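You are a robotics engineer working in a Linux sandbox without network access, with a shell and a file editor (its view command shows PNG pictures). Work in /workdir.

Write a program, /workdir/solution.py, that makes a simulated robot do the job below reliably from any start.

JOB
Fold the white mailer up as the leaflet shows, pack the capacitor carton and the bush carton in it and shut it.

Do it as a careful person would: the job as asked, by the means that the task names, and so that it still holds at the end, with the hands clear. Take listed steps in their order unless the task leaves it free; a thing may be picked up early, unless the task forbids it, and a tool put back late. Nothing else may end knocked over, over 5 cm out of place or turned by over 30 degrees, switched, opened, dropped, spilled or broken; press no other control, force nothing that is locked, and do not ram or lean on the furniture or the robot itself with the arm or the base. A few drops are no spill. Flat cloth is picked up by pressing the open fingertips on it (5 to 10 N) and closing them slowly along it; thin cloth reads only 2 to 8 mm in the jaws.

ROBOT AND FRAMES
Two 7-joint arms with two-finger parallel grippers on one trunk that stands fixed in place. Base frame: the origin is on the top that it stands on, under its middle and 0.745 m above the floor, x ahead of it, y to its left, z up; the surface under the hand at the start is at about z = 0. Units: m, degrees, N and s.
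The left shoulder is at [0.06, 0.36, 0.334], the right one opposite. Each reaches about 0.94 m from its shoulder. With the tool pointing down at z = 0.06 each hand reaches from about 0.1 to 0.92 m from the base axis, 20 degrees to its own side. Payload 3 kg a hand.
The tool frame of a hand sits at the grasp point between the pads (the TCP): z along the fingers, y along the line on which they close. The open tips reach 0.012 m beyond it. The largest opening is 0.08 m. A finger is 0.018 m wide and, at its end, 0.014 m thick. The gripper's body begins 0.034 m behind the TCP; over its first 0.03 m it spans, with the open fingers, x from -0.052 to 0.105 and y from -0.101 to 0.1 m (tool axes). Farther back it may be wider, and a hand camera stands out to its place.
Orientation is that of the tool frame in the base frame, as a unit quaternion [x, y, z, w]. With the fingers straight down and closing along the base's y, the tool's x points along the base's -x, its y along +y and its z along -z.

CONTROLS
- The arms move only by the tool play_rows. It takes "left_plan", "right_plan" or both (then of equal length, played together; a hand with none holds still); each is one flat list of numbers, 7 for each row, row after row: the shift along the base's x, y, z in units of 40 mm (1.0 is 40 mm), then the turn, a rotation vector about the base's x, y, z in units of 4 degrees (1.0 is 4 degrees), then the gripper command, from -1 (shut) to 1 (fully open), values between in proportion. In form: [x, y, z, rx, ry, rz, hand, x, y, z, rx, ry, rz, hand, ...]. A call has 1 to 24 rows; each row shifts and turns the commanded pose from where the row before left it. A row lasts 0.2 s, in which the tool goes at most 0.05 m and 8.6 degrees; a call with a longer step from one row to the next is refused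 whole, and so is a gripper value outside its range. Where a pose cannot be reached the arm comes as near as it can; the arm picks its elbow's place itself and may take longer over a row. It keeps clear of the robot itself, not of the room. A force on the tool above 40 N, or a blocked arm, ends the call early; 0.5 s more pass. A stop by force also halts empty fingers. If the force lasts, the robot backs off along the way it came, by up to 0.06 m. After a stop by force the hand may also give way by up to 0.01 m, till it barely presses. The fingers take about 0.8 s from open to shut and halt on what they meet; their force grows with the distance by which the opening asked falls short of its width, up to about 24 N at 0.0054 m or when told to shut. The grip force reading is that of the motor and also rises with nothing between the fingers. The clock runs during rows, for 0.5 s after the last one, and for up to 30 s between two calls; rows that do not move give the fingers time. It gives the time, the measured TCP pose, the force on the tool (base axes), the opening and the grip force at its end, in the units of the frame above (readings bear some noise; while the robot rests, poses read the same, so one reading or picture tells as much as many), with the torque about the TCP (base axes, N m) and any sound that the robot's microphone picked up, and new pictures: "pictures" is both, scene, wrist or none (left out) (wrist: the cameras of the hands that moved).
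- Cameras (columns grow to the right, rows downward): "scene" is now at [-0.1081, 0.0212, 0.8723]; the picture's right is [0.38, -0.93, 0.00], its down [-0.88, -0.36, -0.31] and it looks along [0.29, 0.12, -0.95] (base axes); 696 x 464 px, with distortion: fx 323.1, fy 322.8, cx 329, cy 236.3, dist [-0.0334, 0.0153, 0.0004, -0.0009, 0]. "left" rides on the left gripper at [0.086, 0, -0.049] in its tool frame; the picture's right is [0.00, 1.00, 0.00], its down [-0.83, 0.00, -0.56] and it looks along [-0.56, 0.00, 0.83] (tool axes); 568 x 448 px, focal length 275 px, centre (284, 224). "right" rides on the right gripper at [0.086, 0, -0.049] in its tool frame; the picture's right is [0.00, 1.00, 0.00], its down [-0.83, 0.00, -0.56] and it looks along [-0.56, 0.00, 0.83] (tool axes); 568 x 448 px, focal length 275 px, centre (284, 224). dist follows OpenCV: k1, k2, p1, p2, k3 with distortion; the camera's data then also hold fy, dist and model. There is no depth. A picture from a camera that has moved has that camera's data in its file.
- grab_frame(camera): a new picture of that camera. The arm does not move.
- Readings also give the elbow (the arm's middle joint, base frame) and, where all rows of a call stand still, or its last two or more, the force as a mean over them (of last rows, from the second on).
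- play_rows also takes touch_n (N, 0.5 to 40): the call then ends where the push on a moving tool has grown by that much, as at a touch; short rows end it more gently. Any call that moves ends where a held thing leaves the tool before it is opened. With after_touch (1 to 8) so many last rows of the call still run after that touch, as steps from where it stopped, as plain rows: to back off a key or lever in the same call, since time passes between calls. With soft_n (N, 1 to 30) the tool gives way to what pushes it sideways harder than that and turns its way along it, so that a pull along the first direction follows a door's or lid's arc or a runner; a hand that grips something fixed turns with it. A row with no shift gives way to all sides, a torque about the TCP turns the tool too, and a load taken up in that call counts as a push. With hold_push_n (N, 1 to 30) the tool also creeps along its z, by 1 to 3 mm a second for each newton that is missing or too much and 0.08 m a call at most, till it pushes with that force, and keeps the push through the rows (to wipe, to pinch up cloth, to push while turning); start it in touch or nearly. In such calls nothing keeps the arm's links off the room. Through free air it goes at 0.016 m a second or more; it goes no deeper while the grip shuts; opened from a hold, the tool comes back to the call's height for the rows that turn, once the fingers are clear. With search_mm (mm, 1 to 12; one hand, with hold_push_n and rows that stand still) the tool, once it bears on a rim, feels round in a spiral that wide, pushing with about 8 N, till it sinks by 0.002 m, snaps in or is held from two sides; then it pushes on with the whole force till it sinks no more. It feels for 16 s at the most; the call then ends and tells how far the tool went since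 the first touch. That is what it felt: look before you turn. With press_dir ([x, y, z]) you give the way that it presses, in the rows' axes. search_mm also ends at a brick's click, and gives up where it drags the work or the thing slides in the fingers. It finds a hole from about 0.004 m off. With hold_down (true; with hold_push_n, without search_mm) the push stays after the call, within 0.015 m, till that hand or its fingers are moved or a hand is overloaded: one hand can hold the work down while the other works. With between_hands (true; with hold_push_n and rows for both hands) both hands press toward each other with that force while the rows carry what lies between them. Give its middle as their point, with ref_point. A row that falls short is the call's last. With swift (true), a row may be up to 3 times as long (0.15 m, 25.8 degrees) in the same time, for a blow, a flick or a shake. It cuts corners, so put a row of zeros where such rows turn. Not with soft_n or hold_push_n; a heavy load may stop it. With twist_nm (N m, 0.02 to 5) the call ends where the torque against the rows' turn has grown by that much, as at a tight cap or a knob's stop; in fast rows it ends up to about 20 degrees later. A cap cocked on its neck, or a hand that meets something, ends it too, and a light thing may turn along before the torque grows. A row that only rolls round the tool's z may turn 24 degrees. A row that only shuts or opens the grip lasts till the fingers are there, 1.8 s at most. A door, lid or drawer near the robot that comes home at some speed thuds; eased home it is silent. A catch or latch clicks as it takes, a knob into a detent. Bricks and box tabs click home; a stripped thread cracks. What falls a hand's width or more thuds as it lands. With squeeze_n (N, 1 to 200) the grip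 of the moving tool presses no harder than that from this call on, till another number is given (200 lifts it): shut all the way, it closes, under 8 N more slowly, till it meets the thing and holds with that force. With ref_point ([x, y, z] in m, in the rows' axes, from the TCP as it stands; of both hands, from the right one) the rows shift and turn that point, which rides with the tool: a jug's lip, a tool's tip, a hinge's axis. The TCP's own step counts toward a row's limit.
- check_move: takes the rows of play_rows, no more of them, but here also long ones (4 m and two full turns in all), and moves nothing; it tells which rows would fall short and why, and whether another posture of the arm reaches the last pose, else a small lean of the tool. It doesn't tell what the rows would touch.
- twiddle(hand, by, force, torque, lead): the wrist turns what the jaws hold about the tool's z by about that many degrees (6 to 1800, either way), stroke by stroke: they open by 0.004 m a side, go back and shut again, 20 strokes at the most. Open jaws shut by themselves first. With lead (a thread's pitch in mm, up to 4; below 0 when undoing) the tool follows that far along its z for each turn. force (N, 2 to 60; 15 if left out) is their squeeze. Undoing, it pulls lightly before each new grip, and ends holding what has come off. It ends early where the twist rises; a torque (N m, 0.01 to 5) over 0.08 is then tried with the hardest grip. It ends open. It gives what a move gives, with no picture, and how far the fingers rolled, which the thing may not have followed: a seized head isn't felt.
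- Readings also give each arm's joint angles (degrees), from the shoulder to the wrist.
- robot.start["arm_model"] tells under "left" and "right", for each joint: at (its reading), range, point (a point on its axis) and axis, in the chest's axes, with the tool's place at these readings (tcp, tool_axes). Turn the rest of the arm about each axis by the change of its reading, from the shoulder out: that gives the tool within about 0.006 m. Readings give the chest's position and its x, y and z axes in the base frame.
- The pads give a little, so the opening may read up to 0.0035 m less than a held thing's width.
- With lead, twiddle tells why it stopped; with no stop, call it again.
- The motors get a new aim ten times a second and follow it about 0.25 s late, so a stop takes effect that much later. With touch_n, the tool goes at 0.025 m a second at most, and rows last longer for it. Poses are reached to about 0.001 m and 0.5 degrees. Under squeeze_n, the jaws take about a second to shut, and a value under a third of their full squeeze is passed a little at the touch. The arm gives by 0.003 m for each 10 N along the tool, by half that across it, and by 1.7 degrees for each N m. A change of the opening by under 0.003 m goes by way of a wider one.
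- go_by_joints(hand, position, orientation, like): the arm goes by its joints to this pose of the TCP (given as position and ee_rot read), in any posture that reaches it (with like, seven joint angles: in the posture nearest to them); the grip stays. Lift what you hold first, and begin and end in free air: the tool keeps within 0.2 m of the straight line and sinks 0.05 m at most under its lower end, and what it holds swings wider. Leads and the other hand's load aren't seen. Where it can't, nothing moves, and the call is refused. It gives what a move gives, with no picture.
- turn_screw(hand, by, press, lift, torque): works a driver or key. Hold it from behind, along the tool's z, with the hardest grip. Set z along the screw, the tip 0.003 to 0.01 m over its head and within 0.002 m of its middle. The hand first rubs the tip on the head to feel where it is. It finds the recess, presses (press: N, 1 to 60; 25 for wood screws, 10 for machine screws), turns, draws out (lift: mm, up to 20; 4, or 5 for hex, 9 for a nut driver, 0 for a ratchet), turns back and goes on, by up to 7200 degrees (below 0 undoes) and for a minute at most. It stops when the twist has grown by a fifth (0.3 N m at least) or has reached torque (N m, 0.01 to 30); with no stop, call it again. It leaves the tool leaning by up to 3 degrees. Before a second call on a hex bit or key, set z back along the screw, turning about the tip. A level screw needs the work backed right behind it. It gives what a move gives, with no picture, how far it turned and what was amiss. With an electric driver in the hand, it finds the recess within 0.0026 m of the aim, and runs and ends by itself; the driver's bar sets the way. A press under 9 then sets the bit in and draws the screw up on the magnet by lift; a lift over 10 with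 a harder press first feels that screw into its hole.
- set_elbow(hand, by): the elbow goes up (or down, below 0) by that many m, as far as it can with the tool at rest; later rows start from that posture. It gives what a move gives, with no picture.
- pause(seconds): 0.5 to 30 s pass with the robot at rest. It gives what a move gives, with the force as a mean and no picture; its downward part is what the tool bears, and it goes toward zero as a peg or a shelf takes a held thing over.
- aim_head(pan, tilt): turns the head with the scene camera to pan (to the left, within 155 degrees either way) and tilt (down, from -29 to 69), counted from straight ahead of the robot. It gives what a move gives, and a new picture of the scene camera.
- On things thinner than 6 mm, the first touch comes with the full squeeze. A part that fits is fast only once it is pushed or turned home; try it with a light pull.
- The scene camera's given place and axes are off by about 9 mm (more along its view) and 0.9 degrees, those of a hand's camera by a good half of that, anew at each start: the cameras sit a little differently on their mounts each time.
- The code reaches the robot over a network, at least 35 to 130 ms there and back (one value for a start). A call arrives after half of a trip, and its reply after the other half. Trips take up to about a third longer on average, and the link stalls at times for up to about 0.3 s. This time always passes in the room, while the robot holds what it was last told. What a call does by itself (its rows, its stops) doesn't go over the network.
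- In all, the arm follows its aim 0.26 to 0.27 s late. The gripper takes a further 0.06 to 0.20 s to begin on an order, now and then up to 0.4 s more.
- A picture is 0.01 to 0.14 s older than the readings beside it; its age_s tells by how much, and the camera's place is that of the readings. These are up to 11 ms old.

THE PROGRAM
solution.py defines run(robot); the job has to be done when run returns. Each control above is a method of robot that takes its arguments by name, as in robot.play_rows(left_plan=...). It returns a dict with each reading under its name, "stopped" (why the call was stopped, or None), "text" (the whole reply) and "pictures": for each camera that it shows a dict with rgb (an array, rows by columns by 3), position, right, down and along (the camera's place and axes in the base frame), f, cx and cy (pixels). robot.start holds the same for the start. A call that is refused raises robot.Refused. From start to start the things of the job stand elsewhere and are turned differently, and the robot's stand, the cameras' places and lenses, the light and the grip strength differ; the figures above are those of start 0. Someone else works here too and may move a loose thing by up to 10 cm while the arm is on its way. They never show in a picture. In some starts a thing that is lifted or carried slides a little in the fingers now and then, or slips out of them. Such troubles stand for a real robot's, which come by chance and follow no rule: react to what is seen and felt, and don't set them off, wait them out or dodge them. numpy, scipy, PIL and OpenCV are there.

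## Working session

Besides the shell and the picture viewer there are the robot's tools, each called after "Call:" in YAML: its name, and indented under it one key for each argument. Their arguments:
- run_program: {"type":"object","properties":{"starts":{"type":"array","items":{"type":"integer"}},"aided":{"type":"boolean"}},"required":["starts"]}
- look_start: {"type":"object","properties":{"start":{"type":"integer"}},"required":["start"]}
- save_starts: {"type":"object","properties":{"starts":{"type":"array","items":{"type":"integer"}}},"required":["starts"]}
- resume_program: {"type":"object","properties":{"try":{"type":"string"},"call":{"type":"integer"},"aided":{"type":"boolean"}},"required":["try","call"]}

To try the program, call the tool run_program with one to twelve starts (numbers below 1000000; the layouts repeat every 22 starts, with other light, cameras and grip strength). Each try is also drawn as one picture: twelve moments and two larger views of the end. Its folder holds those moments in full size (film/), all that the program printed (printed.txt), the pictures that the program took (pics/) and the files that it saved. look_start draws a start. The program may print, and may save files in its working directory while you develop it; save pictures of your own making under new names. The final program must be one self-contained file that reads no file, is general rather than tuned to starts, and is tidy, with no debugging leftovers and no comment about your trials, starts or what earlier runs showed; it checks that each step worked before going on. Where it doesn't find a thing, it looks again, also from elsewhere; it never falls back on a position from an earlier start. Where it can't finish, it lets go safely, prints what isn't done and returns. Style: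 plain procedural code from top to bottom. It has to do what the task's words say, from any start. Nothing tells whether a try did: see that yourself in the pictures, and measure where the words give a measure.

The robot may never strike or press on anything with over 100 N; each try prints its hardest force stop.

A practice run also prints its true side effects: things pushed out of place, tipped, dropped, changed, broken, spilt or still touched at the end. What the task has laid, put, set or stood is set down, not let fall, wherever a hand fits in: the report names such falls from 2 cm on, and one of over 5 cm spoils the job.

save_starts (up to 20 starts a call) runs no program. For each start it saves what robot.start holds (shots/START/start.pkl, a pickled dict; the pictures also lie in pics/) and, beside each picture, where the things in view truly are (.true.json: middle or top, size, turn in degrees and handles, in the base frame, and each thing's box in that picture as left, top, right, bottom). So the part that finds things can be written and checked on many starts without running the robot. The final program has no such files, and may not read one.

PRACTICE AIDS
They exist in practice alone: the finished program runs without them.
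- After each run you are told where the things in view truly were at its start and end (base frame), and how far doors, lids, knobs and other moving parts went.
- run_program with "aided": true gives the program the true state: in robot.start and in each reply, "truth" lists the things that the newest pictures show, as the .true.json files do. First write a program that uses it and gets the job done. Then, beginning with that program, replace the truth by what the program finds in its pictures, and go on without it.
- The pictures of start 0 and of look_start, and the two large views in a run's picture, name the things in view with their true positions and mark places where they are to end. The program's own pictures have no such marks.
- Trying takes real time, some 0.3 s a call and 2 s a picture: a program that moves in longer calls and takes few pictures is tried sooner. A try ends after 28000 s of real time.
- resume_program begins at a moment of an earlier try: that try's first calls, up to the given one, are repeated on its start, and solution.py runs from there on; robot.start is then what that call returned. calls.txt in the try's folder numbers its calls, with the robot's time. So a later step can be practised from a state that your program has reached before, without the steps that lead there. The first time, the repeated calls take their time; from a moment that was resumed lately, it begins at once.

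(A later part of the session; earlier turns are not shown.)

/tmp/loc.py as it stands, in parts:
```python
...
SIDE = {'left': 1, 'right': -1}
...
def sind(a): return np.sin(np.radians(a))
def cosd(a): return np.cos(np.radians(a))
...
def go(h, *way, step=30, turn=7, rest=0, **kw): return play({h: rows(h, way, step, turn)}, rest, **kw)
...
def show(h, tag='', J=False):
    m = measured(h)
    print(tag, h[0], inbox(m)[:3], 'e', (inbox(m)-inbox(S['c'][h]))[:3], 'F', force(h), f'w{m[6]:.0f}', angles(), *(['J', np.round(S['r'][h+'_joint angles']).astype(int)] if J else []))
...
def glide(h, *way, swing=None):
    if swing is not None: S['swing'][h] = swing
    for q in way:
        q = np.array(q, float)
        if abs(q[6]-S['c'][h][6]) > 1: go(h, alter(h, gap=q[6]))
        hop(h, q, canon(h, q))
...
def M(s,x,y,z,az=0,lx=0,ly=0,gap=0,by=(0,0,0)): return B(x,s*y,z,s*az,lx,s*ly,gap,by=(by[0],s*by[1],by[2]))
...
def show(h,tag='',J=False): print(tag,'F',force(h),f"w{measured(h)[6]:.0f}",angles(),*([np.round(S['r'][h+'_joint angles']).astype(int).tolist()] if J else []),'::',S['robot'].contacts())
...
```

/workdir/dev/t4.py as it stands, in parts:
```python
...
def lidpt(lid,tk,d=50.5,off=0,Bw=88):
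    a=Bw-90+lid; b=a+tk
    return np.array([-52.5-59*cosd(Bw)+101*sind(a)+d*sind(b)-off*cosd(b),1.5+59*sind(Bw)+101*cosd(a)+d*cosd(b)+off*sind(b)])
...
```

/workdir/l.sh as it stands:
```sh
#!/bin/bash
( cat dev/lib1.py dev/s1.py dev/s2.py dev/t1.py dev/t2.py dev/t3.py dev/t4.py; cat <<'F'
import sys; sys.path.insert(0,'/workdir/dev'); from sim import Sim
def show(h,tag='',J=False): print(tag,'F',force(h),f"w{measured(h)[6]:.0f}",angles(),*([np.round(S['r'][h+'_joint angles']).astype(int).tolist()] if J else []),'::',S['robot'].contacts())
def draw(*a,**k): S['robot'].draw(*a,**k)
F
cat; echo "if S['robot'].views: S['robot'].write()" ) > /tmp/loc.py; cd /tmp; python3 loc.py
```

```bash
cd /workdir; cat dev/s1.py dev/s2.py dev/t1.py dev/t2.py dev/t3.py dev/m084.py dev/pk.py
```

```text
def slot(s, f, z, gap): return B(0, 81*s, z, 90*f, ly=-35*f, gap=gap, by=(-9,0,0))
def place(goals, s=1, f=1):
    h='left'; locate()
    go(h, slot(s,f,120,41)); go(h, slot(s,f,7,41), step=20); go(h, slot(s,f,-0.5,41), step=1.5, rest=1); go(h, slot(s,f,-0.5,0), rest=3, squeeze_n=200); show(h,'slot',True)
    way=[]
    for g in goals:
        b0=S['box'].copy(); d=np.array(g)-b0; n=int(max(np.hypot(*d[:2])/12, abs(d[2])/4))+1
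        for k in range(1,n+1): S['box']=b0+d*k/n; way.append(slot(s,f,0.3,0))
    go(h,*way,rest=2); show(h,'placed',True)
    go(h, slot(s,f,0.3,41), rest=1); go(h, slot(s,f,8,41), step=3); go(h, slot(s,f,60,41)); locate()
def lift(h, hinge, out, L, top, over=4, step=5, z0=-0.3, az=None, stops=(), lean=0, leave=True, side=-4):
    e=np.array([cosd(out),sind(out)]); az=out if az is None else az; s=np.sign(cosd(az-out))
    def P(a,r,z=z0): return B(*(np.array(hinge)+r*cosd(a)*e),z+0.98+r*sind(a),az,*(lean*a/top*e+side*np.array([-e[1],e[0]])),gap=0,by=(-9*s,0,0))
    go(h,P(0,L+4,70)); go(h,P(0,L+4,6)); go(h,P(0,L+4,0.2),step=1.2,rest=1); go(h,P(0,L,0.2),P(0,L-over),step=1.2,rest=1); show(h,'push',True)
    a=0
    for b in (*stops,top):
        go(h,*[P(l,L-over) for l in np.linspace(a,b,int(np.ceil((b-a)/step))+1)[1:]]); show(h,b); a=b
    if leave: go(h,P(top,L+15),step=5,rest=1); show(h,'rest')
def wall(a,gap,y=26,r=18,az=90): return B(52.5+r*cosd(a),y,1.5+r*sind(a),az,lx=90-a,gap=gap)
def carry(h,f,goals):
    way=[]
    for g in goals:
        b0=S['box'].copy(); d=np.array(g)-b0; n=int(max(np.hypot(*d[:2])/15, abs(d[2])/5))+1
        for k in range(1,n+1): S['box']=b0+d*k/n; way.append(f())
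    go(h,*way,rest=1)
LOW=[340,-220,100,-180,0,0,80]
PARK={'right':[480,-380,330,-180,0,0,80],'left':[480,300,330,90,0,0,80]}
def front():
    A,H='left','right'
    fly(H,[330,-60,200,-160,0,0,80]); go(H, B(-32,0,60,-180,gap=80), B(-32,0,7,-180,-4,gap=80)); go(H,B(-32,0,2,-180,-4,gap=80), B(-31,-1.5,-6,-180,-4,gap=80), step=1.2, rest=2); show(H,'hold',True)
    fly(A,[390,50,200,21,0,0,0])
    lift(A,(52.5,26),0,58.5,75,over=6,lean=8)
    go(A,[400,120,200,21,0,0,80])
    go(H,B(-32,0,20,-180,gap=80),step=5); go(H,B(0,0,80,-180,gap=80),[290,-140,100,-170,0,0,80],LOW)
def front2():
    A,H='left','right'
    locate()
    fly(A,B(90,26,130,90,gap=80)); go(A,B(70,26,60,90,gap=80),B(70,26,11,90,gap=80))
    go(A,B(64,26,13,90,gap=30),wall(90,0,r=18),step=2.5,rest=2); show(A,'grip')
    go(A,*[wall(b,0,r=20) for b in (100,110,122)],rest=1); show(A,120,True)
    go(A,*[wall(b,0,r=20) for b in (115,105)]); show(A,'back')
    carry(A,lambda:wall(105,0,r=21),[(240,-125,0),(285,-140,0)]); show(A,'carry',True)
    go(A,wall(102,80,r=21),rest=2); go(A,wall(102,80,r=110)); locate(); show(A,'free')
def hold(h,x,y,az,gap=80,z=-5,lx=0,ly=0,by=(0,0,0)):
    P=lambda z:B(x,y,z,az,lx,ly,gap,by)
    go(h,P(110),P(8)); go(h,P(z),step=1.2,rest=2); show(h,'hold',True)
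def unhold(h,z=100):
    go(h,alter(h,z=S['c'][h][2]+15),step=4); go(h,alter(h,z=z))
def tilt(a,lam,gap=0,y=60,r=20): return B(-52.5+105*cosd(a)-r*sind(lam),y,1.5+105*sind(a)+r*cosd(lam),90,lx=-lam,gap=gap)
def front2():
    A,H='left','right'
    locate()
    fly(A,B(90,60,130,90,gap=80)); go(A,B(70,60,60,90,gap=80),B(70,60,11,90,gap=80))
    go(A,B(64,60,13,90,gap=30),tilt(0,0,r=18),step=2.5,rest=2); show(A,'grip')
    go(A,tilt(0,10,r=19)); carry(A,lambda:tilt(0,10,r=19),[(245,-70,0)]); show(A,'carry',True); locate()
    P=lambda z:B(-88,-20,z,-180,-4,gap=80)
    go(H,[260,-155,70,-180,0,0,80],[220,-150,40,-180,0,0,80],[165,-120,20,-180,0,0,80],P(8)); go(H,P(-3),step=1.2,rest=2); show(H,'hold',True)
    for a0,a1 in ((0,20),(20,45),(45,65),(65,30)):
        go(A,*[tilt(a,10-a/6.5) for a in np.linspace(a0,a1,6)[1:]],rest=1); show(A,a1); print(force(H))
    go(H,P(15),step=4); grab('scene'); raise Stop
    carry(A,lambda:tilt(30,5),[(255,-135,0)]); go(A,*[tilt(a,5) for a in (20,10,0)]); show(A,'down',True)
def front():
    A,H='left','right'
    go(A,up(S['c'][A],150)); fly(A,[400,60,220,20,0,0,0])
    P=lambda z,x=-38:B(x,28,z,-180,4,gap=80)
    fly(H,[330,-90,170,-180,0,0,80]); go(H,[250,-100,90,-180,0,0,80],P(40),P(7)); go(H,P(2),P(-6,-37),step=1.2,rest=2,guard=False); show(H,'hold',True); locate()
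    go(A,B(130,28,130,0))
    lift(A,(52.5,28),0,58.5,70,over=6,lean=8)
    def Q(a,r=48,off=0): return B(52.5+r*cosd(a)+(1.5+off)*sind(a),28,1.5+r*sind(a)-(1.5+off)*cosd(a),0,np.interp(a,[50,100,130],[0,30,42]),0,0,by=(-9,0,0))
    go(A,B(125,28,60,0),B(120,28,20,0)); 
    go(A,*[Q(a,off=o) for a,o in ((45,8),(60,6),(75,5),(90,4))],step=8); show(A,90)
    for a in (105,120,130): go(A,Q(a,off=1),step=6,rest=1); show(A,a)
    S['robot'].pause(seconds=25); go(A,Q(105,off=1),Q(80,off=5),B(120,28,70,0,10),step=10); show(A,'rest')
    go(A,[400,60,220,20,0,0,0])
def shove(goal):
    H='right'
    go(H,B(-38,28,6,-180,4,gap=80),step=4); show(H,'unloaded'); go(H,B(30,0,6,-180,0,gap=80)); show(H,'near'); P=lambda:B(42.5,0,5,-180,0,gap=80); go(H,P(),step=2); show(H,'at')
    way=[]; b0=S['box'].copy(); d=np.array(goal)-b0
    for k in range(1,21): S['box']=b0+d*k/20; way.append(P())
    go(H,*way,rest=1); show(H,'shoved',True); locate()
def press(H,x,y,az,z0=9):
    P=lambda z:B(x,y,z,az,4*cosd(az),4*sind(az),80)
    go(H,alter(H,z=max(z0,S['c'][H][2])),step=4); go(H,P(z0)); go(H,P(9)); go(H,P(-6),step=1.2,rest=2,guard=False); show(H,'hold'); locate()
def press(H,x,y,az,z0=9,z=-5):
    P=lambda z:B(x,y,z,az,4*cosd(az),4*sind(az),80)
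    go(H,alter(H,z=max(z0,S['c'][H][2])),step=4); go(H,P(z0)); go(H,P(9)); go(H,P(z),step=1.2,rest=2,guard=False); show(H,'hold',True); locate()
def flip(dx=84,dy=-15):
    h,H='left','right'; y=20
    P=lambda z,x=-66:B(x,y,z,-180,4,gap=80)
    go(H,alter(H,z=S['c'][H][2]+15),step=4); go(H,P(9)); go(H,P(-4),step=1.2,rest=2,guard=False); show(H,'hold',True); locate()
    def Q(a,r,d=0): return B(-52.5+r*cosd(a),y,1.7+r*sind(a)-d,0,np.interp(a,[10,47],[0,24]),-4,0,by=(-9,0,0))
    go(h,Q(0,130,-20),Q(0,125,-4)); go(h,Q(0,110),step=4); go(h,Q(0,102),step=1.2,rest=1); show(h,'push',True)
    go(h,*[Q(a,np.interp(a,[20,47],[102,105])) for a in np.linspace(0,47,20)[1:]],rest=1); show(h,47)
    go(h,Q(35,106),Q(22,106),Q(20,106)+[10,0,0,0,0,0,0],step=10); show(h,'eased'); go(h,alter(h,z=140),[290,80,170,20,0,0,80])
    go(H,P(5.5),step=3); go(H,B(30,0,5.5,-180,gap=80),step=10); R=lambda:B(42.5,0,5.5,-180,gap=80); go(H,R(),step=3); show(H,'rocked',True)
    carry(H,R,[(294,-106,0)]); go(H,B(20,0,5.5,-180,gap=80)); show(H,'shoved',True); locate()
    go(H,B(10,-126,14,-160,gap=80)); show(H,'pre',True)
    S['swing'][H]=-60; settle(H); show(H,'swivel',True)
    press(H,28,-124,-160)
def back():
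    h,H='left','right'
    def P(a,az,lx,ly,y=125.5,d=14,off=0):
        r=133+(125.5-y)*0.35
        return B(-52.5-r*cosd(a),y,1.5+r*sind(a),az,lx,ly,80,by=(0,-40+off,-d))
    fly(h,[190,0,150,15,0,0,80]); go(h,P(14,12,-4,18.5,d=-30,off=15),P(14,12,-4,18.5,d=18,off=10)); show(h,'down',True)
    go(h,P(14,16,-4,18.5,d=18,off=1),P(23,20,-4,19,d=15),P(32,25,-4.5,19,d=12),step=10,rest=1); show(h,32,True)
    go(h,P(34,45,-5,19),P(36,68,-5,19),P(40,68,-6,19,y=105),step=10,rest=1); show(h,40,True)
    f=lambda a,v:np.interp(a,[40,75,92],v)
    go(h,*[P(a,f(a,[68,85,90]),f(a,[-6,-6,2]),20,f(a,[105,108,114]),d=f(a,[14,18,22])) for a in np.linspace(40,92,12)],step=14,rest=1); show(h,92,True)
    go(h,*[wgrip(92,g) for g in (70,60,50,40,30,20,10,0)],rest=2); show(h,'grip')
def wgrip(a,gap=0,d=22,c=0,dz=0): return turned(B(-52.5,114,138.5,90,0,20,gap,by=(0,(c-1)*gap/2,-d)),(-52.5,0,1.5),[0,1,0],a-90)+[0,0,dz,0,0,0,0]
def over(goal=(224,-112,-8)):
    h,H='left','right'
    go(H,alter(H,z=12),step=5); go(H,B(30,-128,20,-160,gap=80)); S['swing'][H]=-15; settle(H); go(H,B(34,-130,45,-165,gap=80),B(40,-135,72,-170,gap=80),B(65,-160,85,-175,gap=80),[390,-300,130,-180,0,0,80]); show(H,'away',True)
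    go(h,wgrip(92,dz=70)); settle(h,40); carry(h,lambda:wgrip(92,dz=70),[goal]); show(h,'carried',True)
    go(h,wgrip(105,dz=55),wgrip(115,dz=35),wgrip(125,dz=15),wgrip(135),step=12,rest=1); show(h,134,True); S['robot'].pause(seconds=25)
    go(h,wgrip(120),wgrip(105),wgrip(94),step=15,rest=1); carry(h,lambda:wgrip(94),[(248,-80,0)]); go(h,wgrip(94,80,c=1),rest=2); show(h,'open',True)
    go(h,alter(h,y=S['c'][h][1]+32,ly=0,lx=0),B(40,150,140,60,gap=80)); settle(h,0); show(h,'free',True); locate()
def M(s,x,y,z,az=0,lx=0,ly=0,gap=0,by=(0,0,0)): return B(x,s*y,z,s*az,lx,s*ly,gap,by=(by[0],s*by[1],by[2]))
def HW(s): return ('right','left')[::s]
def fgrip(s,gap=0,a=87,r=24,out=5): return M(s,52.5+r*cosd(a),S.get('gy',-72),1.5+r*sind(a),-90,90-a,-out,gap)
def take(s):
    H,h=HW(s)
    glide(H,fgrip(s,50,86,r=100),fgrip(s,50,86,r=60),fgrip(s,50,86),swing=-30); go(H,fgrip(s,0,86),fgrip(s),rest=3); show(H,'took',True)
def IF(s): return lambda x,y,z,az=0,lx=0,ly=0,gap=80:M(s,x,y,z,az,lx,ly,gap,by=(0,gap/2+7,0))
def fear(s):
    H,h=HW(s); P=IF(s)
    glide(h,P(72,124,80,15,-4),P(72,124,30,15,-4),swing=0); go(h,P(50,126,27,10,-2),P(28,112,27),P(18,88,27),P(22,68,27),step=10,rest=1); show(h,'fe',True)
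    go(h,P(18,100,27),P(18,125,50),P(18,130,80)); show(h,'rest')
def draw(*a,**k): pass
def pose(p,R,near,gap):
    u=-R[:,2]; lean=u[:2]/max(np.hypot(*u[:2]),1e-9)*np.degrees(np.arctan2(np.hypot(*u[:2]),u[2]))
    x=Rot.from_rotvec([lean[1],-lean[0],0],degrees=True).apply(R[:,0])
    return np.r_[p,near+wrap(np.degrees(np.arctan2(x[1],x[0]))-near),lean,gap]
def turned(q,at,axis,a):
    R=Rot.from_rotvec(Rz(S['box'][2])@axis*a,degrees=True).as_matrix(); c=B(*at,0)[:3]
    return pose(c+R@(q[:3]-c),R@axes(q),q[3],q[6])
def strip(s,T=14):
    H,h=HW(s)
    G=lambda t:turned(fgrip(s,a=87-8*t/T),(0,-280*s,0),[s,0,0],t)
    def P(t,a,d=14,off=0,ly=0,gap=80): return M(s,25,-280+368*cosd(t)+123*cosd(a)+off,1.5+368*sind(t)+123*sind(a),0,0,ly,gap,by=(0,-gap/2,-d))
    go(h,M(s,30,150,150,gap=80)); go(H,*[G(t) for t in np.linspace(0,T,8)],rest=1); show(H,'rolled',True)
    go(h,P(T,T,-30,12,8),P(T,T,24,12,8)); show(h,'by',True); draw('by')
    go(h,P(T,T,22,2,8),P(T,T+8,18,0,8),P(T,35,14,0,8),step=10,rest=1); show(h,35)
    K=np.linspace(0,1,12); play({H:[G(T*(1-k)) for k in K],h:[P(T*(1-k),35+25*k,ly=8*(1-k)) for k in K]},1); show(h,60,True); draw('60')
    go(h,P(0,70,gap=50),P(0,80,gap=36),P(0,86,gap=36),step=12,rest=1); show(h,86,True)
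    go(h,*[P(0,a,gap=36) for a in (70,55,40)],P(0,38,10,5,gap=36),P(0,38,-25,10,gap=36),step=20); show(h,'rest')
def roll(s,g=36):
    H,h=HW(s)
    P=lambda y,z,gap=g,ly=0:M(s,np.interp(y,[80,170],[-12,30]),y,z,0,0,ly,gap,by=(0,gap/2+14,0))
    A=lambda a,off=0:P(88+122*cosd(a)+off,122*sind(a)-9)
    go(h,P(180,92),P(202,80),A(32,12),*[A(a) for a in range(40,91,10)],step=15); show(h,90)
    go(h,P(75,105),P(60,92),step=8,rest=1); show(h,'a'); draw('a',((0,8),(35,35)))
    go(h,P(48,76),P(42,60),step=8,rest=1); show(h,'b',True); draw('b',((0,8),(35,35)))
    go(h,P(41,40),step=6,rest=1); show(h,'c')
    go(h,P(41,20),step=6,rest=1); show(h,'d'); draw('d',((0,8),(35,35)))
    go(h,*[P(91-k-14,20,k) for k in range(g,0,-5)],P(70.5,20,0),rest=3); show(h,'pinch'); draw('pinch',((0,8),(35,35)))
def bear(s,way=None):
    H,h=HW(s); P=lambda x,y,z,az,lx,ly,gap:M(s,x,y,z,az,lx,ly,gap,by=(0,-gap/2,0))
    way=way or [(-45,121,27,45,14,14,80),(-27,108,27,25,14,12,60),(-21,88,27,5,12,12,36),(-23,66,27,-5,10,14,24)]
    glide(h,P(-50,150,75,60,10,10,80),P(-82,146,27,60,12,20,80),P(-82,120,27,60,12,20,80),swing=-10); show(h,'behind',True)
    go(h,P(-66,121,27,60,12,20,80),*[P(*w) for w in way],step=10,rest=1); show(h,'be',True); draw('be')
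    go(h,P(-21,90,27,0,10,10,50),P(-15,125,27,5,10,0,80),P(0,130,80,0,0,0,80)); show(h,'rest')
def roll(s,g=36):
    H,h=HW(s)
    P=lambda y,z,gap=g,ly=0:M(s,np.interp(y,[80,170],[-8,30]),y,z,0,0,ly,gap,by=(0,gap/2+14,0))
    A=lambda a,off=0:P(88+122*cosd(a)+off,122*sind(a)-9)
    go(h,P(180,92),P(202,80),A(32,12),*[A(a) for a in range(40,91,10)],step=15); show(h,90)
    go(h,P(75,105),P(60,92),P(48,76),P(42,60),P(41,40),P(41,26),step=8,rest=1); show(h,'d',True)
def prop(s,goal=(172,-12,14),pitch=22,F=85):
    H,h=HW(s); b0=S['box'].copy()
    T=lambda q,k:turned(q,(-52.5,0,0),[0,-1,0],pitch*k)
    S['W']=W=lambda k,g=36,z=26:T(M(s,-8,np.interp(g,[0,36],[84.5,73]),z,-6*k,12*k,4*k,g),k)
    S['G']=G=lambda k,F=F:T(fgrip(s,a=87+(F-87)*k),k); way={H:[],h:[]}
    for k in np.linspace(0,1,16): S['box']=b0+(goal-b0)*k; way[H].append(G(k*k)); way[h].append(W(k*k))
    play(way,1); show(H,'prop',True); show(h,'prop',True)
def pinch(s):
    H,h=HW(s); go(h,*[S['W'](1,g) for g in (26,21,16,11,0)],rest=3); show(h,'pinch')
def pinch(s,z=18):
    H,h=HW(s); W=S['W']; go(h,*[W(1,g,24) for g in (26,21,16)],rest=2); show(h,'near'); go(h,W(1,16,z),step=2,rest=1); show(h,'down'); go(h,W(1,11,z),rest=3); show(h,'11'); go(h,W(1,0,z),rest=3); show(h,'pinch')
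def duo(fs,goal,n=16):
    b0=S['box'].copy(); way={h:[] for h in fs}
    for k in np.linspace(0,1,n+1)[1:]:
        S['box']=b0+(np.array(goal)-b0)*k
        for h in fs: way[h].append(fs[h]())
    play(way,1)
def latch(s,x=-2):
    H,h=HW(s); P=lambda y,z,gap=36:M(s,x,y,z,0,0,0,gap,by=(0,gap/2+14,0))
    go(h,P(48,76),P(42,60),step=8,rest=1); show(h,'b',True)
    go(h,P(41,40),P(41,24),step=8,rest=1); show(h,'d',True)
    go(h,*[P(77-k,22,k) for k in (31,26,21,16)],rest=2); show(h,'near'); go(h,P(61,16,16),step=2,rest=1); show(h,'down')
    go(h,P(66,16,11),rest=3); show(h,'11'); go(h,P(71,16,0),rest=3); show(h,'pinch')
    go(h,P(53,20,36),rest=3); go(h,P(53,80,36)); show(h,'end')
def roll(s,g=36):
    H,h=HW(s)
    P=lambda y,z,gap=g,ly=0:M(s,np.interp(y,[80,170],[-2,30]),y,z,0,0,ly,gap,by=(0,gap/2+14,0))
    A=lambda a,off=0:P(88+122*cosd(a)+off,122*sind(a)-9)
    go(h,P(180,92),P(202,80),A(32,12),*[A(a) for a in range(40,91,10)],step=15); show(h,90,True)
    go(h,P(75,105),P(62,94),step=8); show(h,'a',True)
def roll(s):
    H,h=HW(s)
    def P(y,z):
        k=np.interp(y,[80,170],[0,1]); gap=36*(1-k); return M(s,-2+32*k,y,z,0,0,-6*k,gap,by=(0,gap/2+14,0))
    A=lambda a,off=0:P(88+122*cosd(a)+off,122*sind(a)-9)
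    go(h,P(180,98),P(202,84),A(32,12),*[A(a) for a in range(40,91,10)],step=15); show(h,90,True)
    go(h,P(75,105),P(62,94),step=8); show(h,'a',True)
def strip(s,T=9,L=121.5):
    H,h=HW(s); U=lambda q,t=T:turned(q,(-52.5,0,0),[0,-1,0],t)
    def G(t): q=fgrip(s); q[:3]=U(fgrip(s,a=87-t),t)[:3]; return q
    def P(a,off=0,dz=0,gap=80):
        r=L-a/20; q=M(s,27,88+r*cosd(a)+off,1.5+r*sind(a),0,0,0,gap); q[:3]=U(q)[:3]; q[:3]-=axes(q)@(0,-s*gap/2,-10+dz); return q
    go(H,G(T/2),G(T),rest=1); show(H,'raised',True)
    go(h,P(0,12,60),P(0,12),step=20); show(h,'by',True)
    go(h,P(0,3),P(0),step=2,rest=1); show(h,'on')
    go(h,*[P(a) for a in (3,6,10,15,20)],rest=1); show(h,20)
    go(h,*[P(a) for a in (25,30,35,40,45)],rest=1); show(h,45)
    go(h,*[P(a,dz=(45-a)/5,gap=g) for a,g in ((52,80),(60,70),(68,55),(76,40),(86,36))],step=12,rest=1); show(h,86,True)
    go(h,*[P(a,gap=36) for a in (70,55,40)],P(38,5,4,36),P(38,10,35,36),step=20); show(h,'rest'); go(H,G(0))
def strip(s,T=9,L=121.5):
    H,h=HW(s); U=lambda q,t=T:turned(q,(-52.5,0,0),[0,-1,0],t)
    def G(t): q=fgrip(s); q[:3]=U(fgrip(s,a=87-t),t)[:3]; return q
    def P(a,off=0,dz=0,gap=0):
        r=L-a/20; q=M(s,27,88+r*cosd(a)+off,1.5+r*sind(a),0,0,np.interp(a,[0,60],[3,0]),gap); q[:3]=U(q,6)[:3]; q[:3]-=axes(q)@(0,s*(gap/2+14),-7+dz); return q
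    go(H,G(T/2),G(T),rest=1); show(H,'raised',True); locate()
    go(h,P(0,5,55),P(0,10,20),P(0,10),step=20); show(h,'by',True)
    go(h,P(0,3),P(0),step=2,rest=1); show(h,'on')
    go(h,*[P(a) for a in (3,6,10,15,20)],rest=1); show(h,20)
    go(h,*[P(a) for a in (25,30,35,40,45)],rest=1); show(h,45)
    go(h,*[P(a,dz=(45-a)/20,gap=g) for a,g in ((52,5),(60,12),(68,20),(76,28),(86,36))],step=12,rest=1); show(h,86,True)
    go(H,G(0)); locate()
def dgrip(s,gap=0,r=13): return fgrip(s,gap,87,r,0)
def strip(s,T=70):
    H,h=HW(s); G=lambda t:turned(dgrip(s),(0,89*s,0),[-s,0,0],t)+[0,0,min(t,2),0,0,0,0]
    for a,b in ((0,20),(20,45),(45,T)): go(H,*[G(t) for t in np.linspace(a,b,6)[1:]],rest=1); show(H,b,True)
    go(H,*[G(t) for t in np.linspace(T,0,15)[1:]],rest=1); show(H,'down',True)
def sgrip(s,gap=0,z=18): return M(s,0,85,z,0,0,0,gap)
def tip(s,T=80):
    H,h=HW(s); G=lambda t:turned(sgrip(-s),(0,89*s,0),[-s,0,0],t)+[0,0,min(t,1),0,0,0,0]
    for a,b in ((0,45),(45,T)): go(H,*[G(t) for t in np.linspace(a,b,9)[1:]],rest=1); show(H,b,True)
    S['robot'].pause(seconds=10)
    go(H,*[G(t) for t in np.linspace(T,0,17)[1:]],rest=1); show(H,'down',True)
def stand(s,at=(195,80),T0=58,T=88):
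    H,h=HW(s); b0=S['box'].copy(); b1=np.array([at[0],-s*at[1],0])
    def G(t,f,dz=0,k=1): S['box']=b0+(b1-b0)*k; return turned(fgrip(s),(0,88*s,0),[-s,0,0],t)+[0,0,124*sind(f)+dz,0,0,0,0]
    go(H,*[G(T0*k,T0*k,min(12,120*k),k) for k in np.linspace(0,1,16)[1:]],rest=1); show(H,'up',True)
    for a,b in ((0,.3),(.3,.6),(.6,1)): go(H,*[G(T0+(T-T0)*k,T0*(1-k),2*k) for k in np.linspace(a,b,7)],rest=1); show(H,b,True)
    S['robot'].pause(seconds=15); show(H,'held')
    go(H,*[G(T*k,0,min(3,30*k),k) for k in np.linspace(1,0,20)[1:]],rest=1); show(H,'down',True)
def main():
    S['box']=np.array([247,-77,0.]); S['c']['left'][6]=36; s=1; H,h=HW(s)
    P=lambda y,z,gap=36,ly=0:M(s,-2,y,z,0,0,ly,gap,by=(0,gap/2+14,0))
    go(h,P(75,105),P(62,94),step=8); show(h,'a',True)
    fs={H:lambda:fgrip(1,out=0),h:lambda:P(62,94)}
    duo(fs,(175,-20,0)); show(h,'175',True); show(H,'',True)
    for x in (140,118,108): duo(fs,(x,-15,0),4); show(h,x,True); show(H,'',True)
    grab('scene')
    go(h,P(48,76),P(42,60),step=8,rest=1); show(h,'b',True)
    go(h,P(41,40),P(41,26),step=8,rest=1); show(h,'d',True)
    go(h,*[P(77-k,24,k) for k in (31,26,21,16)],rest=2); show(h,'near'); go(h,P(66,24,11),rest=3); show(h,'11')
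    go(h,P(66,18,11),step=2,rest=1); show(h,'down'); go(h,P(70.5,18,0),rest=3); show(h,'pinch')
    go(h,P(52,20,36),rest=3); go(h,P(52,80,36)); show(h,'end'); grab('left')
pk={'front wall':158,'back wall':158}; pk.update({k+n:170.5 for k in ('left ','right ') for n in ('front ear','back ear','outer wall','wall top','inner wall')})
def boxed(at,**more):
    r=Sim(at,{**pk,**{k.replace('_',' '):v for k,v in more.items()}})
    for i,j in enumerate(r.J):
        if any(w in j.name for w in ('outer','top','inner')): r.m.dof_frictionloss[j.dofadr[0]]=50; r.m.dof_armature[j.dofadr[0]]=1
    begin(r)
import builtins
def print(*a): builtins.print(__import__('re').sub(r'fe=\S+ be=\S+ o=\S+ t=\S+ i=\S+','',' '.join(map(str,a))))
```

```bash
cd /workdir; cat dev/sim.py; cat /tmp/sh.py
```

```text
"""local stand-in: blank + two floating hands"""
import re, numpy as np, mujoco, cv2, pickle, kin
from scipy.spatial.transform import Rotation as Rot
from scipy.spatial import ConvexHull
def prism(p,z0=-1.5,z1=1.5): return [(x,y,z) for x,y in p for z in (z0,z1)]
def rect(x0,x1,y0,y1): return [(x0,y0),(x1,y0),(x1,y1),(x0,y1)]
PAN=[('white mailer',None,None,None,0,[rect(-52.5,52.5,-79,79)]+[rect(a,b,79*s,83*s) for s in (1,-1) for a,b in ((-52.5,-38.2),(-16.7,16.7),(38.2,52.5))]+[rect(-52.5,52.5,83*s,88*s) for s in (1,-1)]),
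 ('front wall','white mailer',(52.5,0),(0,-1),170,[rect(52.5,111,-85,85)]),('back wall','white mailer',(-52.5,0),(0,1),170,[rect(-111.5,-52.5,-85,85)]),
 ('lid','back wall',(-111.5,0),(0,1),154,[rect(-212.5,-111.5,-77,77)]),
 ('tuck flap','lid',(-212.5,0),(0,1),144,[[(x,y*s) for s in (1,-1) for x,y in ((-212.5,72),(-241,72),(-252,69),(-260,61),(-263,50))]])]
for s,n in ((1,'right'),(-1,'left')):
    for f,m in ((1,'front'),(-1,'back')):
        PAN.append((f'{n} {m} ear',m+' wall',(0,85*s),(s,0),53,[[(v*f,u*s) for u,v in ((85,55.5),(129,55.5),(132.5,59),(132.5,93),(108,107.5),(85,109))]]))
    PAN+=[(n+' outer wall','white mailer',(0,88*s),(s,0),107,[rect(-53.6,53.6,88*s,147.5*s)]),(n+' wall top',n+' outer wall',(0,147.5*s),(s,0),100,[rect(-50,50,147.5*s,154*s)]),
      (n+' inner wall',n+' wall top',(0,154*s),(s,0),99,[[(49.5,154*s),(47,209.5*s),(-47,209.5*s),(-49.5,154*s)],rect(18.5,36.5,209.5*s,212*s),rect(-36.5,-18.5,209.5*s,212*s)]),
      (n+' lid wing','lid',(0,77*s),(s,0),90,[[(-v,u*s) for u,v in ((77,113.5),(90,117.5),(105,129),(115,141),(125.5,156),(125.5,187),(77,204))]])]
def blk(x0,x1,y0,y1,h0,h1): return prism(rect(x0,x1,y0,y1),-h0,-h1)
cam=[tuple(np.array([86,0,-61.3])+a*np.array([-.83,0,-.56])+[0,b,0]+c*np.array([-.56,0,.83])) for a in (-21,21) for b in (-21,21) for c in (-20,4)]
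HAND={'body':blk(-20,20,-100,100,46,47)+blk(-30,30,-100,100,85,112),'block':blk(-52,-30,-17,17,56,98),'cam':cam,'arm':blk(20,95,-15,15,85,108),'wrist':prism([(44*np.cos(a),44*np.sin(a)) for a in np.arange(12)*np.pi/6],-112,-260)}
FING=lambda s:{'tip':blk(-9,9,0,14*s,0,18),'fin':blk(-8.5,8.5,2*s,13.5*s,17,18)+blk(-10,10,2*s,24*s,32,50)}
def build():
    A=[];M={}
    def g(n,v,ex=''):
        M[n]=V=np.array(v,float)
        if len(V)==8 and all(len(set(V[:,i]))==2 for i in range(3)): return f'<geom name="{n}" type="box" pos="{" ".join(map(str,V.mean(0)/1000))}" size="{" ".join(map(str,np.ptp(V,axis=0)/2000))}" {ex}/>'
        A.append(f'<mesh name="{n}" vertex="{" ".join(f"{c/1000:.5f}" for p in v for c in p)}"/>'); return f'<geom name="{n}" type="mesh" mesh="{n}" {ex}/>'
    def body(P):
        n,par,pos,ax,L,ps=P
        j='<freejoint/>' if par is None else f'<joint name="{n}" pos="{pos[0]/1000} {pos[1]/1000} 0" axis="{ax[0]} {ax[1]} 0" damping="{L*2e-5}" armature="2e-5" frictionloss="{L*0.85e-3*0.1}" solimpfriction="0.999 0.9999 0.001"/>'
        return f'<body name="{n}">{j}'+''.join(g(f'{n}#{i}',prism(p),'density="180" conaffinity="3"') for i,p in enumerate(ps))+''.join(body(Q) for Q in PAN if Q[1]==n)+'</body>'
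    W=body(PAN[0]);E=''
    for h in ('left','right'):
        W+=f'<body name="{h}" gravcomp="1" pos="1 0 1"><freejoint name="{h}"/><inertial pos="0 0 0" mass="1" diaginertia=".01 .01 .01"/>'+''.join(g(f'{h[0].upper()}.{k}',v) for k,v in HAND.items())
        for s in '+-': W+=f'<body name="{h}{s}" gravcomp="1"><joint name="{h}{s}" type="slide" axis="0 {s}1 0" range="0 .04" damping="300"/><inertial pos="0 0 0" mass=".1" diaginertia=".0001 .0001 .0001"/>'+''.join(g(f'{h[0].upper()}.{k}{s}',v) for k,v in FING(int(s+'1')).items())+'</body>'
        W+=f'</body><body name="{h}5" mocap="true" pos="1 1 2"><geom name="{h[0].upper()}.bulge" size=".052" contype="2" conaffinity="0"/>'
        W+='</body>'; E+=f'<joint joint1="{h}+" joint2="{h}-"/>'
    x=f'<mujoco><compiler angle="radian"/><option timestep="0.002" integrator="implicitfast" cone="elliptic" impratio="50" noslip_iterations="4"><flag multiccd="enable"/></option><default><geom friction="0.35" solref="0.006 1" solimp="0.97 0.995 0.001"/></default><asset>{"".join(A)}</asset><worldbody><geom name="table" friction="0.7" type="plane" size="2 2 .1"/><geom name="foot" type="cylinder" size=".052 .005" pos="0 0 .017"/><geom name="post" type="cylinder" size=".022 .2" pos="0 0 .25"/>{W}</worldbody><equality>{E}</equality></mujoco>'
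    return mujoco.MjModel.from_xml_string(x),M
BOXES={'pole':[((365,150,-99),(900,190,530)),((415,100,-99),(900,140,530)),((415,200,-99),(900,240,530)),((-900,-590,-99),(-65,-550,530))],'shelf':[((440,400,-99),(900,900,900))],'post':[((-22,-22,0),(22,22,900))],'shirt':[((230,190,0),(400,400,60))]}
def spheres(h,j):
    p,R,P,A=kin.fk(h,np.radians(j)); P=P*1000; sg=1 if h=='right' else -1; e=P[4]+A[4]*384*np.sign((P[3]-P[4])@A[4]); L=lambda a,b,r,n=6:[np.r_[a+(b-a)*t,r] for t in np.linspace(0,1,n)]
    tip=p*1000+R[:,2]*12.3; side=A[5]*sg
    out=L(P[1],P[2],60)+L(P[3]-55*A[3],P[3]+55*A[3],56,3)+L(e,(e+P[4])/2,58)+L((e+P[4])/2+70*side,P[4]+95*side,30)+L(P[4],P[4]+80*side,52,3)+L(tip-R[:,2]*125,tip-R[:,2]*240,44,4)
    return np.array(out+[np.r_[tip+R@v,0] for k in ('body','block','cam') for v in HAND[k]]+[np.r_[tip,9]])
def clear(h,j):
    X=spheres(h,j); C,r=X[:,:3],X[:,3]; o={k:min((np.linalg.norm(C-np.clip(C,a,b),axis=1)-r).min() for a,b in v) for k,v in BOXES.items()}
    m=(C[:,2]-r<265)&(C[:,1]-r<90); edge=np.interp(C[:,1],[-400,-320,-272,-115,0,20,90],[335,342,354,383,360,375,375])
    o['leaf']=min(((edge+.577*C[:,2]-C[:,0])*.866-r)[m],default=99); return o
class Sim:
    class Refused(Exception): pass
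    hide='tip./(front$|floor|.outer|.inner|.wing)|ear/.(outer|walltop|inner)'
    def __init__(s,box=(240,0,0),peaks={},hands=None):
        s.m,s.M=build(); s.d=d=mujoco.MjData(s.m); s.c={}; s.con={}; s.views=[]; s.sq={'left':24,'right':24}; s.j={'left':[0,0,0,130,0,50,-90],'right':[0,0,0,130,0,50,0]}; s.warn={}
        d.qpos[:3]=box[0]/1000,box[1]/1000,.0015; d.qpos[3:7]=np.roll(Rot.from_euler('z',box[2],degrees=True).as_quat(),1)
        s.J=[s.m.joint(P[0]) for P in PAN[1:]]; s.qa=np.array([j.qposadr[0] for j in s.J]); s.ji=np.array([j.id for j in s.J]); s.My=np.array([P[4]*0.78e-3 for P in PAN[1:]])
        s.peak=np.radians([peaks.get(P[0],10) for P in PAN[1:]]); s.crease(); d.qpos[s.qa]=s.m.qpos_spring[s.qa]
        for h,y in (('left',.3),('right',-.38)): s.put(h,np.array([.48,y,.34]),Rot.from_euler('z',90 if y>0 else -180,degrees=True).as_matrix()@np.diag([1.,-1,-1]),.08)
        s.start=s.reply(); s.warn={}
    def save(s,f): pickle.dump((s.d.qpos,s.peak,s.c,s.j),open(f'/tmp/{f}.pk','wb'))
    def load(s,f): s.d.qpos[:],s.peak,s.c,s.j=pickle.load(open(f'/tmp/{f}.pk','rb')); s.crease(); mujoco.mj_forward(s.m,s.d); s.start=s.reply(); return s
    def arm(s,h,p,R):
        s.j[h],e,P=kin.ik(h,p,R,s.j[h]); j=s.j[h]; W=lambda k,v:s.warn.__setitem__(k,max(v,s.warn.get(k,0))); t=h[0].upper()
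        if e>1e-3: W(t+'-SHORT',e*1000)
        if j[3]>172.5: W(t+'j4',j[3])
        if j[5]<-27: W(t+'j6-',-j[5])
        if abs(j[4])>75: W(t+'j5',abs(j[4]))
        for k,v in clear(h,j).items():
            if v<12: s.warn[t+k]=min(v,s.warn.get(t+k,99))
        s.d.mocap_pos[int(h=='right')]=P[4]+kin.fk(h,np.radians(j))[3][5]*(.08 if h=='right' else -.08)
    def gaps(s):
        G={t:[s.m.geom(f'{t}.{k}').id for k in ('body','block','cam','wrist','bulge','fin+','fin-')] for t in 'LR'}
        d,a,b=min((mujoco.mj_geomDistance(s.m,s.d,a,b,.04,None),a,b) for a in G['L'] for b in G['R'])
        if 0!=d<min(.03,s.warn.get('gap',(1,))[0]): s.warn['gap']=(d,s.m.geom(a).name+s.m.geom(b).name)
    def put(s,h,p,R,g):
        s.arm(h,p,R)
        s.c[h]=[p,R,g]; s.d.joint(h).qpos[:]=np.r_[p+R[:,2]*.0123,np.roll(Rot.from_matrix(R).as_quat(),1)]
        for k in '+-': s.d.joint(h+k).qpos=g/2
        mujoco.mj_forward(s.m,s.d)
    def crease(s):
        s.peak=np.maximum(s.peak,s.d.qpos[s.qa]); rest=0.56*(s.peak-0.1745); s.m.qpos_spring[s.qa]=rest; s.m.jnt_stiffness[s.ji]=s.My/(s.peak-rest)
    kin=False
    def run(s,to,n=100):
        if s.kin:
            for h in to: s.put(h,*to[h])
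            return s.gaps()
        d=s.d; m=s.m; a={h:list(v) for h,v in s.c.items()}; s.c.update(to); H=[]; e=np.zeros(3); f6=np.zeros(6)
        m0=d.mocap_pos.copy()
        for h in to: s.arm(h,*to[h][:2])
        m1=d.mocap_pos.copy(); s.gaps()
        for h in a:
            t=np.arange(1,n+1)[:,None]/n; R=Rot.from_rotvec(t*Rot.from_matrix(s.c[h][1]@a[h][1].T).as_rotvec())*Rot.from_matrix(a[h][1])
            H.append((m.joint(h).qposadr[0],m.joint(h).dofadr[0],a[h][0]+t*(s.c[h][0]-a[h][0])+R.apply([0,0,.0123]),np.ascontiguousarray(np.roll(R.as_quat(),1,1)),a[h][2]+t[:,0]*(s.c[h][2]-a[h][2]),s.sq[h]))
        for k in range(n):
            for q,v,P,Q,G,sq in H:
                d.qfrc_applied[v:v+3]=2700*(P[k]-d.qpos[q:q+3])-100*d.qvel[v:v+3]; mujoco.mju_subQuat(e,Q[k],d.qpos[q+3:q+7]); d.qfrc_applied[v+3:v+6]=34*e-1.1*d.qvel[v+3:v+6]
                d.qfrc_applied[v+6:v+8]=.75*min(max(4400*(G[k]-(G[k]<1e-4)*.005-d.qpos[q+7]-d.qpos[q+8]),-sq),24)
            d.mocap_pos[:]=m0+(m1-m0)*(k+1)/n; mujoco.mj_step(m,d)
            if k%5==0:
                s.crease()
                for i in range(d.ncon):
                    n1,n2=sorted(m.geom(g).name.split('#')[0] for g in d.contact[i].geom)
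                    if n1[1]=='.' or 'table' not in (n1,n2):
                        mujoco.mj_contactForce(m,d,i,f6); s.con[n1,n2]=max(s.con.get((n1,n2),0),f6[0])
    def reply(s):
        d=s.d; r={'text':'','stopped':None,'chest position':[0,0,.334]}
        for h in s.c:
            b=d.body(h); R=b.xmat.reshape(3,3); p=b.xpos-R[:,2]*.0123; az=np.degrees(np.arctan2(R[1,0],R[0,0])); sg=1 if h=='left' else -1; az=(sg*az+110)%360-110
            r.update({h+'_position':p,h+'_ee_rot':Rot.from_matrix(R).as_quat(),h+'_width':float(d.joint(h+'+').qpos[0]+d.joint(h+'-').qpos[0]),h+'_ft_force':2700*(p-s.c[h][0]),h+'_joint angles':s.j[h],h+'_finger_force':20*(s.c[h][2]<1e-4)})
        R=d.body('white mailer').xmat.reshape(3,3)
        r['truth']=[{'name':'white mailer','centre':d.qpos[:3].copy(),'yaw':90+np.degrees(np.arctan2(R[1,0],R[0,0])),'tilt':round(np.degrees(np.arccos(min(R[2,2],1))))}]+[{'name':j.name,'now':np.degrees(d.qpos[j.qposadr[0]])} for j in s.J]
        return r
    def play_rows(s,left_plan=None,right_plan=None,squeeze_n=None,**kw):
        pl={h:np.reshape(v,(-1,7)) for h,v in (('left',left_plan),('right',right_plan)) if v}
        if squeeze_n:
            for h in pl: s.sq[h]=min(squeeze_n,24)
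        for i in range(len(next(iter(pl.values())))):
            s.run({h:[s.c[h][0]+v[i,:3]*.04,Rot.from_rotvec(v[i,3:6]*4,degrees=True).as_matrix()@s.c[h][1],(v[i,6]+1)*.04] for h,v in pl.items()})
        s.run({},200); return s.reply()
    def go_by_joints(s,hand,position,orientation,like=None): 
        s.j[hand]=like or s.j[hand]; p,R=np.array(position),Rot.from_quat(orientation).as_matrix()
        if np.linalg.norm(p-s.c[hand][0])<.04: s.run({hand:[p,R,s.c[hand][2]]}); s.warn['~'+hand[0]]=s.warn.get('~'+hand[0],0)+1
        else: s.put(hand,p,R,s.c[hand][2])
        return s.reply()
    def pause(s,seconds): s.run({},100); return s.reply()
    def grab_frame(s,camera): return s.reply()
    def contacts(s):
        ab=lambda n:n if n[1]=='.' else n.replace('right ','+').replace('left ','-').replace(' wall','').replace('white mailer','floor').replace('lid wing','wing').replace(' ','')
        o=' '.join(f'{ab(a)}/{ab(b)}:{f:.1f}' for (a,b),f in sorted(s.con.items()) if f>.15 and (a[:2]!=b[:2] or a[1]!='.') and not re.search(s.hide,ab(a)+'/'+ab(b))); s.con={}; o+=''.join(f' !{k}'+(f'{v[0]*1000:.0f}{v[1]}' if k=='gap' else f':{v:.0f}') for k,v in s.warn.items()); s.warn={}; return o
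    def draw(s,tag='',views=((0,8),(90,8),(35,35)),size=320,sc=1.0,at=(0,0,60)):
        out=[]; c=s.d.qpos[:3]*1000+at
        for az,el in views:
            V=Rot.from_euler('zy',[-az,el],degrees=True).as_matrix(); im=np.full((size,size,3),255,np.uint8); zb=np.full((size,size),-1e9); yy,xx=np.mgrid[:size,:size]
            for n,v in s.M.items():
                b=s.d.body(s.m.geom(n).bodyid[0]); p=(v@b.xmat.reshape(3,3).T+b.xpos*1000-c)@V.T*sc; p=np.c_[size/2+p[:,1],size/2-p[:,2],p[:,0]]; H=ConvexHull(p)
                col=np.array((255,150,90) if n[:2]=='L.' else (110,110,255) if n[:2]=='R.' else (90,220,120) if 'ear' in n else (60,220,240) if 'wing' in n or 'tuck' in n else (240,170,240) if 'inner' in n else (220,220,220))
                for t,e in zip(H.simplices,H.equations):
                    if e[2]<1e-3: continue
                    mk=np.zeros((size,size),np.uint8); cv2.fillConvexPoly(mk,np.round(p[t,:2]).astype(np.int32),1); z=np.clip(-(e[0]*xx+e[1]*yy+e[3])/e[2],p[t,2].min(),p[t,2].max()); mk=(mk>0)&(z>zb); zb[mk]=z[mk]; im[mk]=col*(.62+.38*(e[:3]@[.4,-.7,.59]))
            cv2.putText(im,f'{tag} az{az}',(3,12),0,.4,(0,0,0)); out.append(im)
        s.views.append(np.vstack(out))
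    def write(s,f='/tmp/v.png'): n=min(len(v) for v in s.views); cv2.imwrite(f,np.hstack([v[:n] for v in s.views[-5:]]))
exec(open('/tmp/pk.py').read())
for mu,dx,w,tk,v in CASES:
    boxed((255,5,0),left_lid_wing=w,right_lid_wing=w)
    S['robot'].m.geom('table').friction[0]=mu; S['box'][0]+=dx; tuck(top=tk,V=v); shut(V=v,x0=107+dx/2)
```

```bash
cd /workdir; cat >> dev/t4.py <<'E'
def tuck(h='right',top=108,V=1):
    s=SIDE[h]; sh=show if V else lambda *a:0
    G=lambda a,gap=0,x=-50,z=161,d=14:M(s,x+d*sind(a),0,z+d*cosd(a),90,a,0,gap); F=lambda p,lean,dx=0,dz=0:M(s,p[0]+dx,0,p[1]+dz,90,lean,0,80,by=(0,42,-46))
    glide(h,G(0,80,-66,d=65),swing=0); go(h,G(0,80,-66),G(2,20),step=12); go(h,G(2),rest=3); sh(h,'grip',True)
    go(h,G(20,x=-38,z=159.5),G(50,x=-38,z=159),turn=4,rest=1); sh(h,'bent',True)
    go(h,G(35,x=-44,z=160),G(20,x=-52,z=160)); go(h,G(20,80,x=-56,z=162),rest=2); sh(h,'open'); go(h,F(lidpt(0,22,Bw=86),0,25,10)); sh(h,'off',True)
    go(h,F(lidpt(0,22,Bw=84),0,1,6),*[F(lidpt(0,k,Bw=84),np.interp(k,[70,110],[0,24]),1,0) for k in np.linspace(25,top,12)],step=6,rest=1); sh(h,top,True)
    go(h,F(lidpt(0,70),0,8,5),F(lidpt(0,45),0,12,55)); show(h,'rest',True)
E
( echo "CASES=[(.4,0,178,110,1)]"; cat /tmp/sh.py ) | ./l.sh | cut -c1-230
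```

```text
grip F [-0.1  0.  -0.2] w-0 F=83 B=88 tuck=-1 w=94 w=94 @[251.8   5.    4.5] -0 tilt 3 [70, -12, -2, 156, 2, 36, -24] :: R.tip+/tuckflap:7.1 R.tip-/tuckflap:8.0
bent F [0.  0.  1.4] w-0 F=83 B=91 lid=22 w=94 w=94 @[161.8   5.   26.3] -0 tilt 29 [65, 11, -17, 133, 38, 79, -65] :: R.body/tuckflap:8.2 R.tip+/tuckflap:12.1 R.tip-/tuckflap:11.0 back/-walltop:1.0 back/+walltop:1.0
open F [ 0. -0. -0.] w80 F=82 B=91 lid=9 w=94 w=94 @[214.8   5.    1.5] -0 tilt 0 :: R.body/tuckflap:11.6 R.fin-/tuckflap:0.6 R.tip+/tuckflap:13.4 R.tip-/tuckflap:16.4 back/-walltop:1.0 back/+walltop:1.0
off F [ 0. -0.  0.] w80 F=82 B=91 lid=9 w=94 w=94 @[214.8   5.    1.5] -0 tilt 0 [72, -12, -1, 158, 0, 35, -19] :: 
110 F [ 0.9 -0.   2.4] w80 F=91 B=81 lid=86 tuck=4 w=94 w=94 @[204.5   5.   31.2] -0 tilt 35 [73, 1, -8, 151, 32, 44, -51] :: R.body/tuckflap:4.0 !Rpost:-1
rest F [ 0.  0. -0.] w80 F=91 B=82 lid=45 w=94 w=94 @[214.7   5.    1.5] -0 tilt 0 [72, -17, -4, 155, -2, 41, -20] :: R.body/tuckflap:1.2 R.fin-/tuckflap:0.2 R.tip-/tuckflap:0.2
foot F [ 1.  -0.   0.3] w80 F=90 B=88 lid=45 w=94 w=94 @[106.6   4.7   1.5] 0 tilt 0 [48, 20, 22, 154, 18, 12, -129] :: R.body/front:0.4 R.body/-outer:0.5 R.body/+outer:0.4 back/foot:0.4 !~r:8 !Rleaf:-55
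above F [ 0.  0. -0.] w80 F=90 B=88 lid=45 w=94 w=94 @[106.6   4.7   1.5] 0 tilt 0 [43, -20, 33, 155, 46, 61, -136] :: R.body/-outer:0.2 R.body/+outer:0.2 back/foot:0.2 !Rpost:2
creased F [-0.2  0.   1. ] w80 F=90 B=91 lid=85 w=94 w=94 @[106.8   4.7   4.5] 0 tilt 3 [33, 13, 29, 148, 36, 44, -149] :: R.tip+/tuckflap:0.3 R.tip-/tuckflap:0.3 back/-walltop:0.3 back/+walltop:0.3 !Rpost:-2
rest F [-0.2 -0.   0.1] w80 F=90 B=91 lid=53 w=94 w=94 @[106.6   4.7   1.5] 0 tilt 0 [37, -11, 36, 157, 27, 38, -130] :: R.tip+/tuckflap:0.2 R.tip-/tuckflap:0.2 back/-walltop:0.3 back/+walltop:0.3 !Rpost:-3
(48, 125) F [-0.1 -0.   0.4] w80 F=90 B=91 lid=62 tuck=1 w=94 w=94 @[106.6   4.7   1.5] 0 tilt 0 :: R.tip-/tuckflap:0.2 back/-walltop:0.2 back/+walltop:0.2
(48, 108) F [-0.  -0.   0.6] w80 F=90 B=91 lid=69 tuck=1 w=94 w=94 @[106.1   4.7   1.5] 0 tilt 0 :: R.tip+/tuckflap:0.2 R.tip-/tuckflap:0.3 back/-walltop:0.3 back/+walltop:0.3
(42, 92) F [ 0.1 -0.   0.8] w80 F=90 B=91 lid=75 tuck=1 w=94 w=94 @[105.8   4.7   1.5] 0 tilt 0 :: R.tip+/tuckflap:0.3 R.tip-/tuckflap:0.4 back/foot:0.4 back/-walltop:0.3 back/+walltop:0.3 !Rpost:8
(41, 80) F [ 0.2 -0.   0.9] w80 F=90 B=91 lid=81 tuck=1 w=94 w=94 @[105.8   4.7   1.5] 0 tilt 0 :: R.tip+/tuckflap:0.4 R.tip-/tuckflap:0.4 back/foot:0.3 back/-walltop:0.3 back/+walltop:0.3 !Rpost:7
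(44, 70) F [-0.2  0.   1. ] w80 F=90 B=91 lid=86 tuck=1 w=94 w=94 @[105.9   4.7   2.9] 0 tilt 2 :: R.tip+/tuckflap:0.3 R.tip-/tuckflap:0.3 back/foot:0.2 back/-walltop:0.4 back/+walltop:0.4 !Rpost:9
(46, 63) F [0.5 0.  4.8] w80 F=90 B=91 lid=88 tuck=3 w=94 w=94 @[106.    4.7   4.7] 0 tilt 4 :: R.tip+/tuckflap:1.2 R.tip-/tuckflap:1.2 back/-walltop:0.4 back/+walltop:0.4 front/tuckflap:2.1
off F [-0.1 -0.   0.4] w80 F=90 B=91 lid=62 tuck=1 w=94 w=94 @[105.8   4.7   1.5] 0 tilt 0 :: R.tip+/tuckflap:1.2 R.tip-/tuckflap:1.2 back/-walltop:0.3 back/+walltop:0.3 front/tuckflap:2.1 !Rpost:-20
home F [-0.1  0.  10.5] w80 F=90 B=91 lid=89 w=94 w=94 @[105.8   4.7   1.5] 0 tilt 0 [38, 9, 36, 160, 9, 15, -114] :: R.tip+/lid:2.6 R.tip-/lid:2.6 R.tip-/tuckflap:0.3 back/foot:0.6 back/-walltop:0.3 back/+walltop:0.3 front/tuckfl
end F [-0.3 -0.1  0.5] w80 F=90 B=91 lid=68 w=94 w=94 @[105.9   4.8   1.7] 0 tilt 0 :: R.tip+/lid:2.6 R.tip-/lid:2.6 back/foot:0.2 back/-walltop:0.4 back/+walltop:0.4 front/tuckflap:4.2 !Rpost:-18
```

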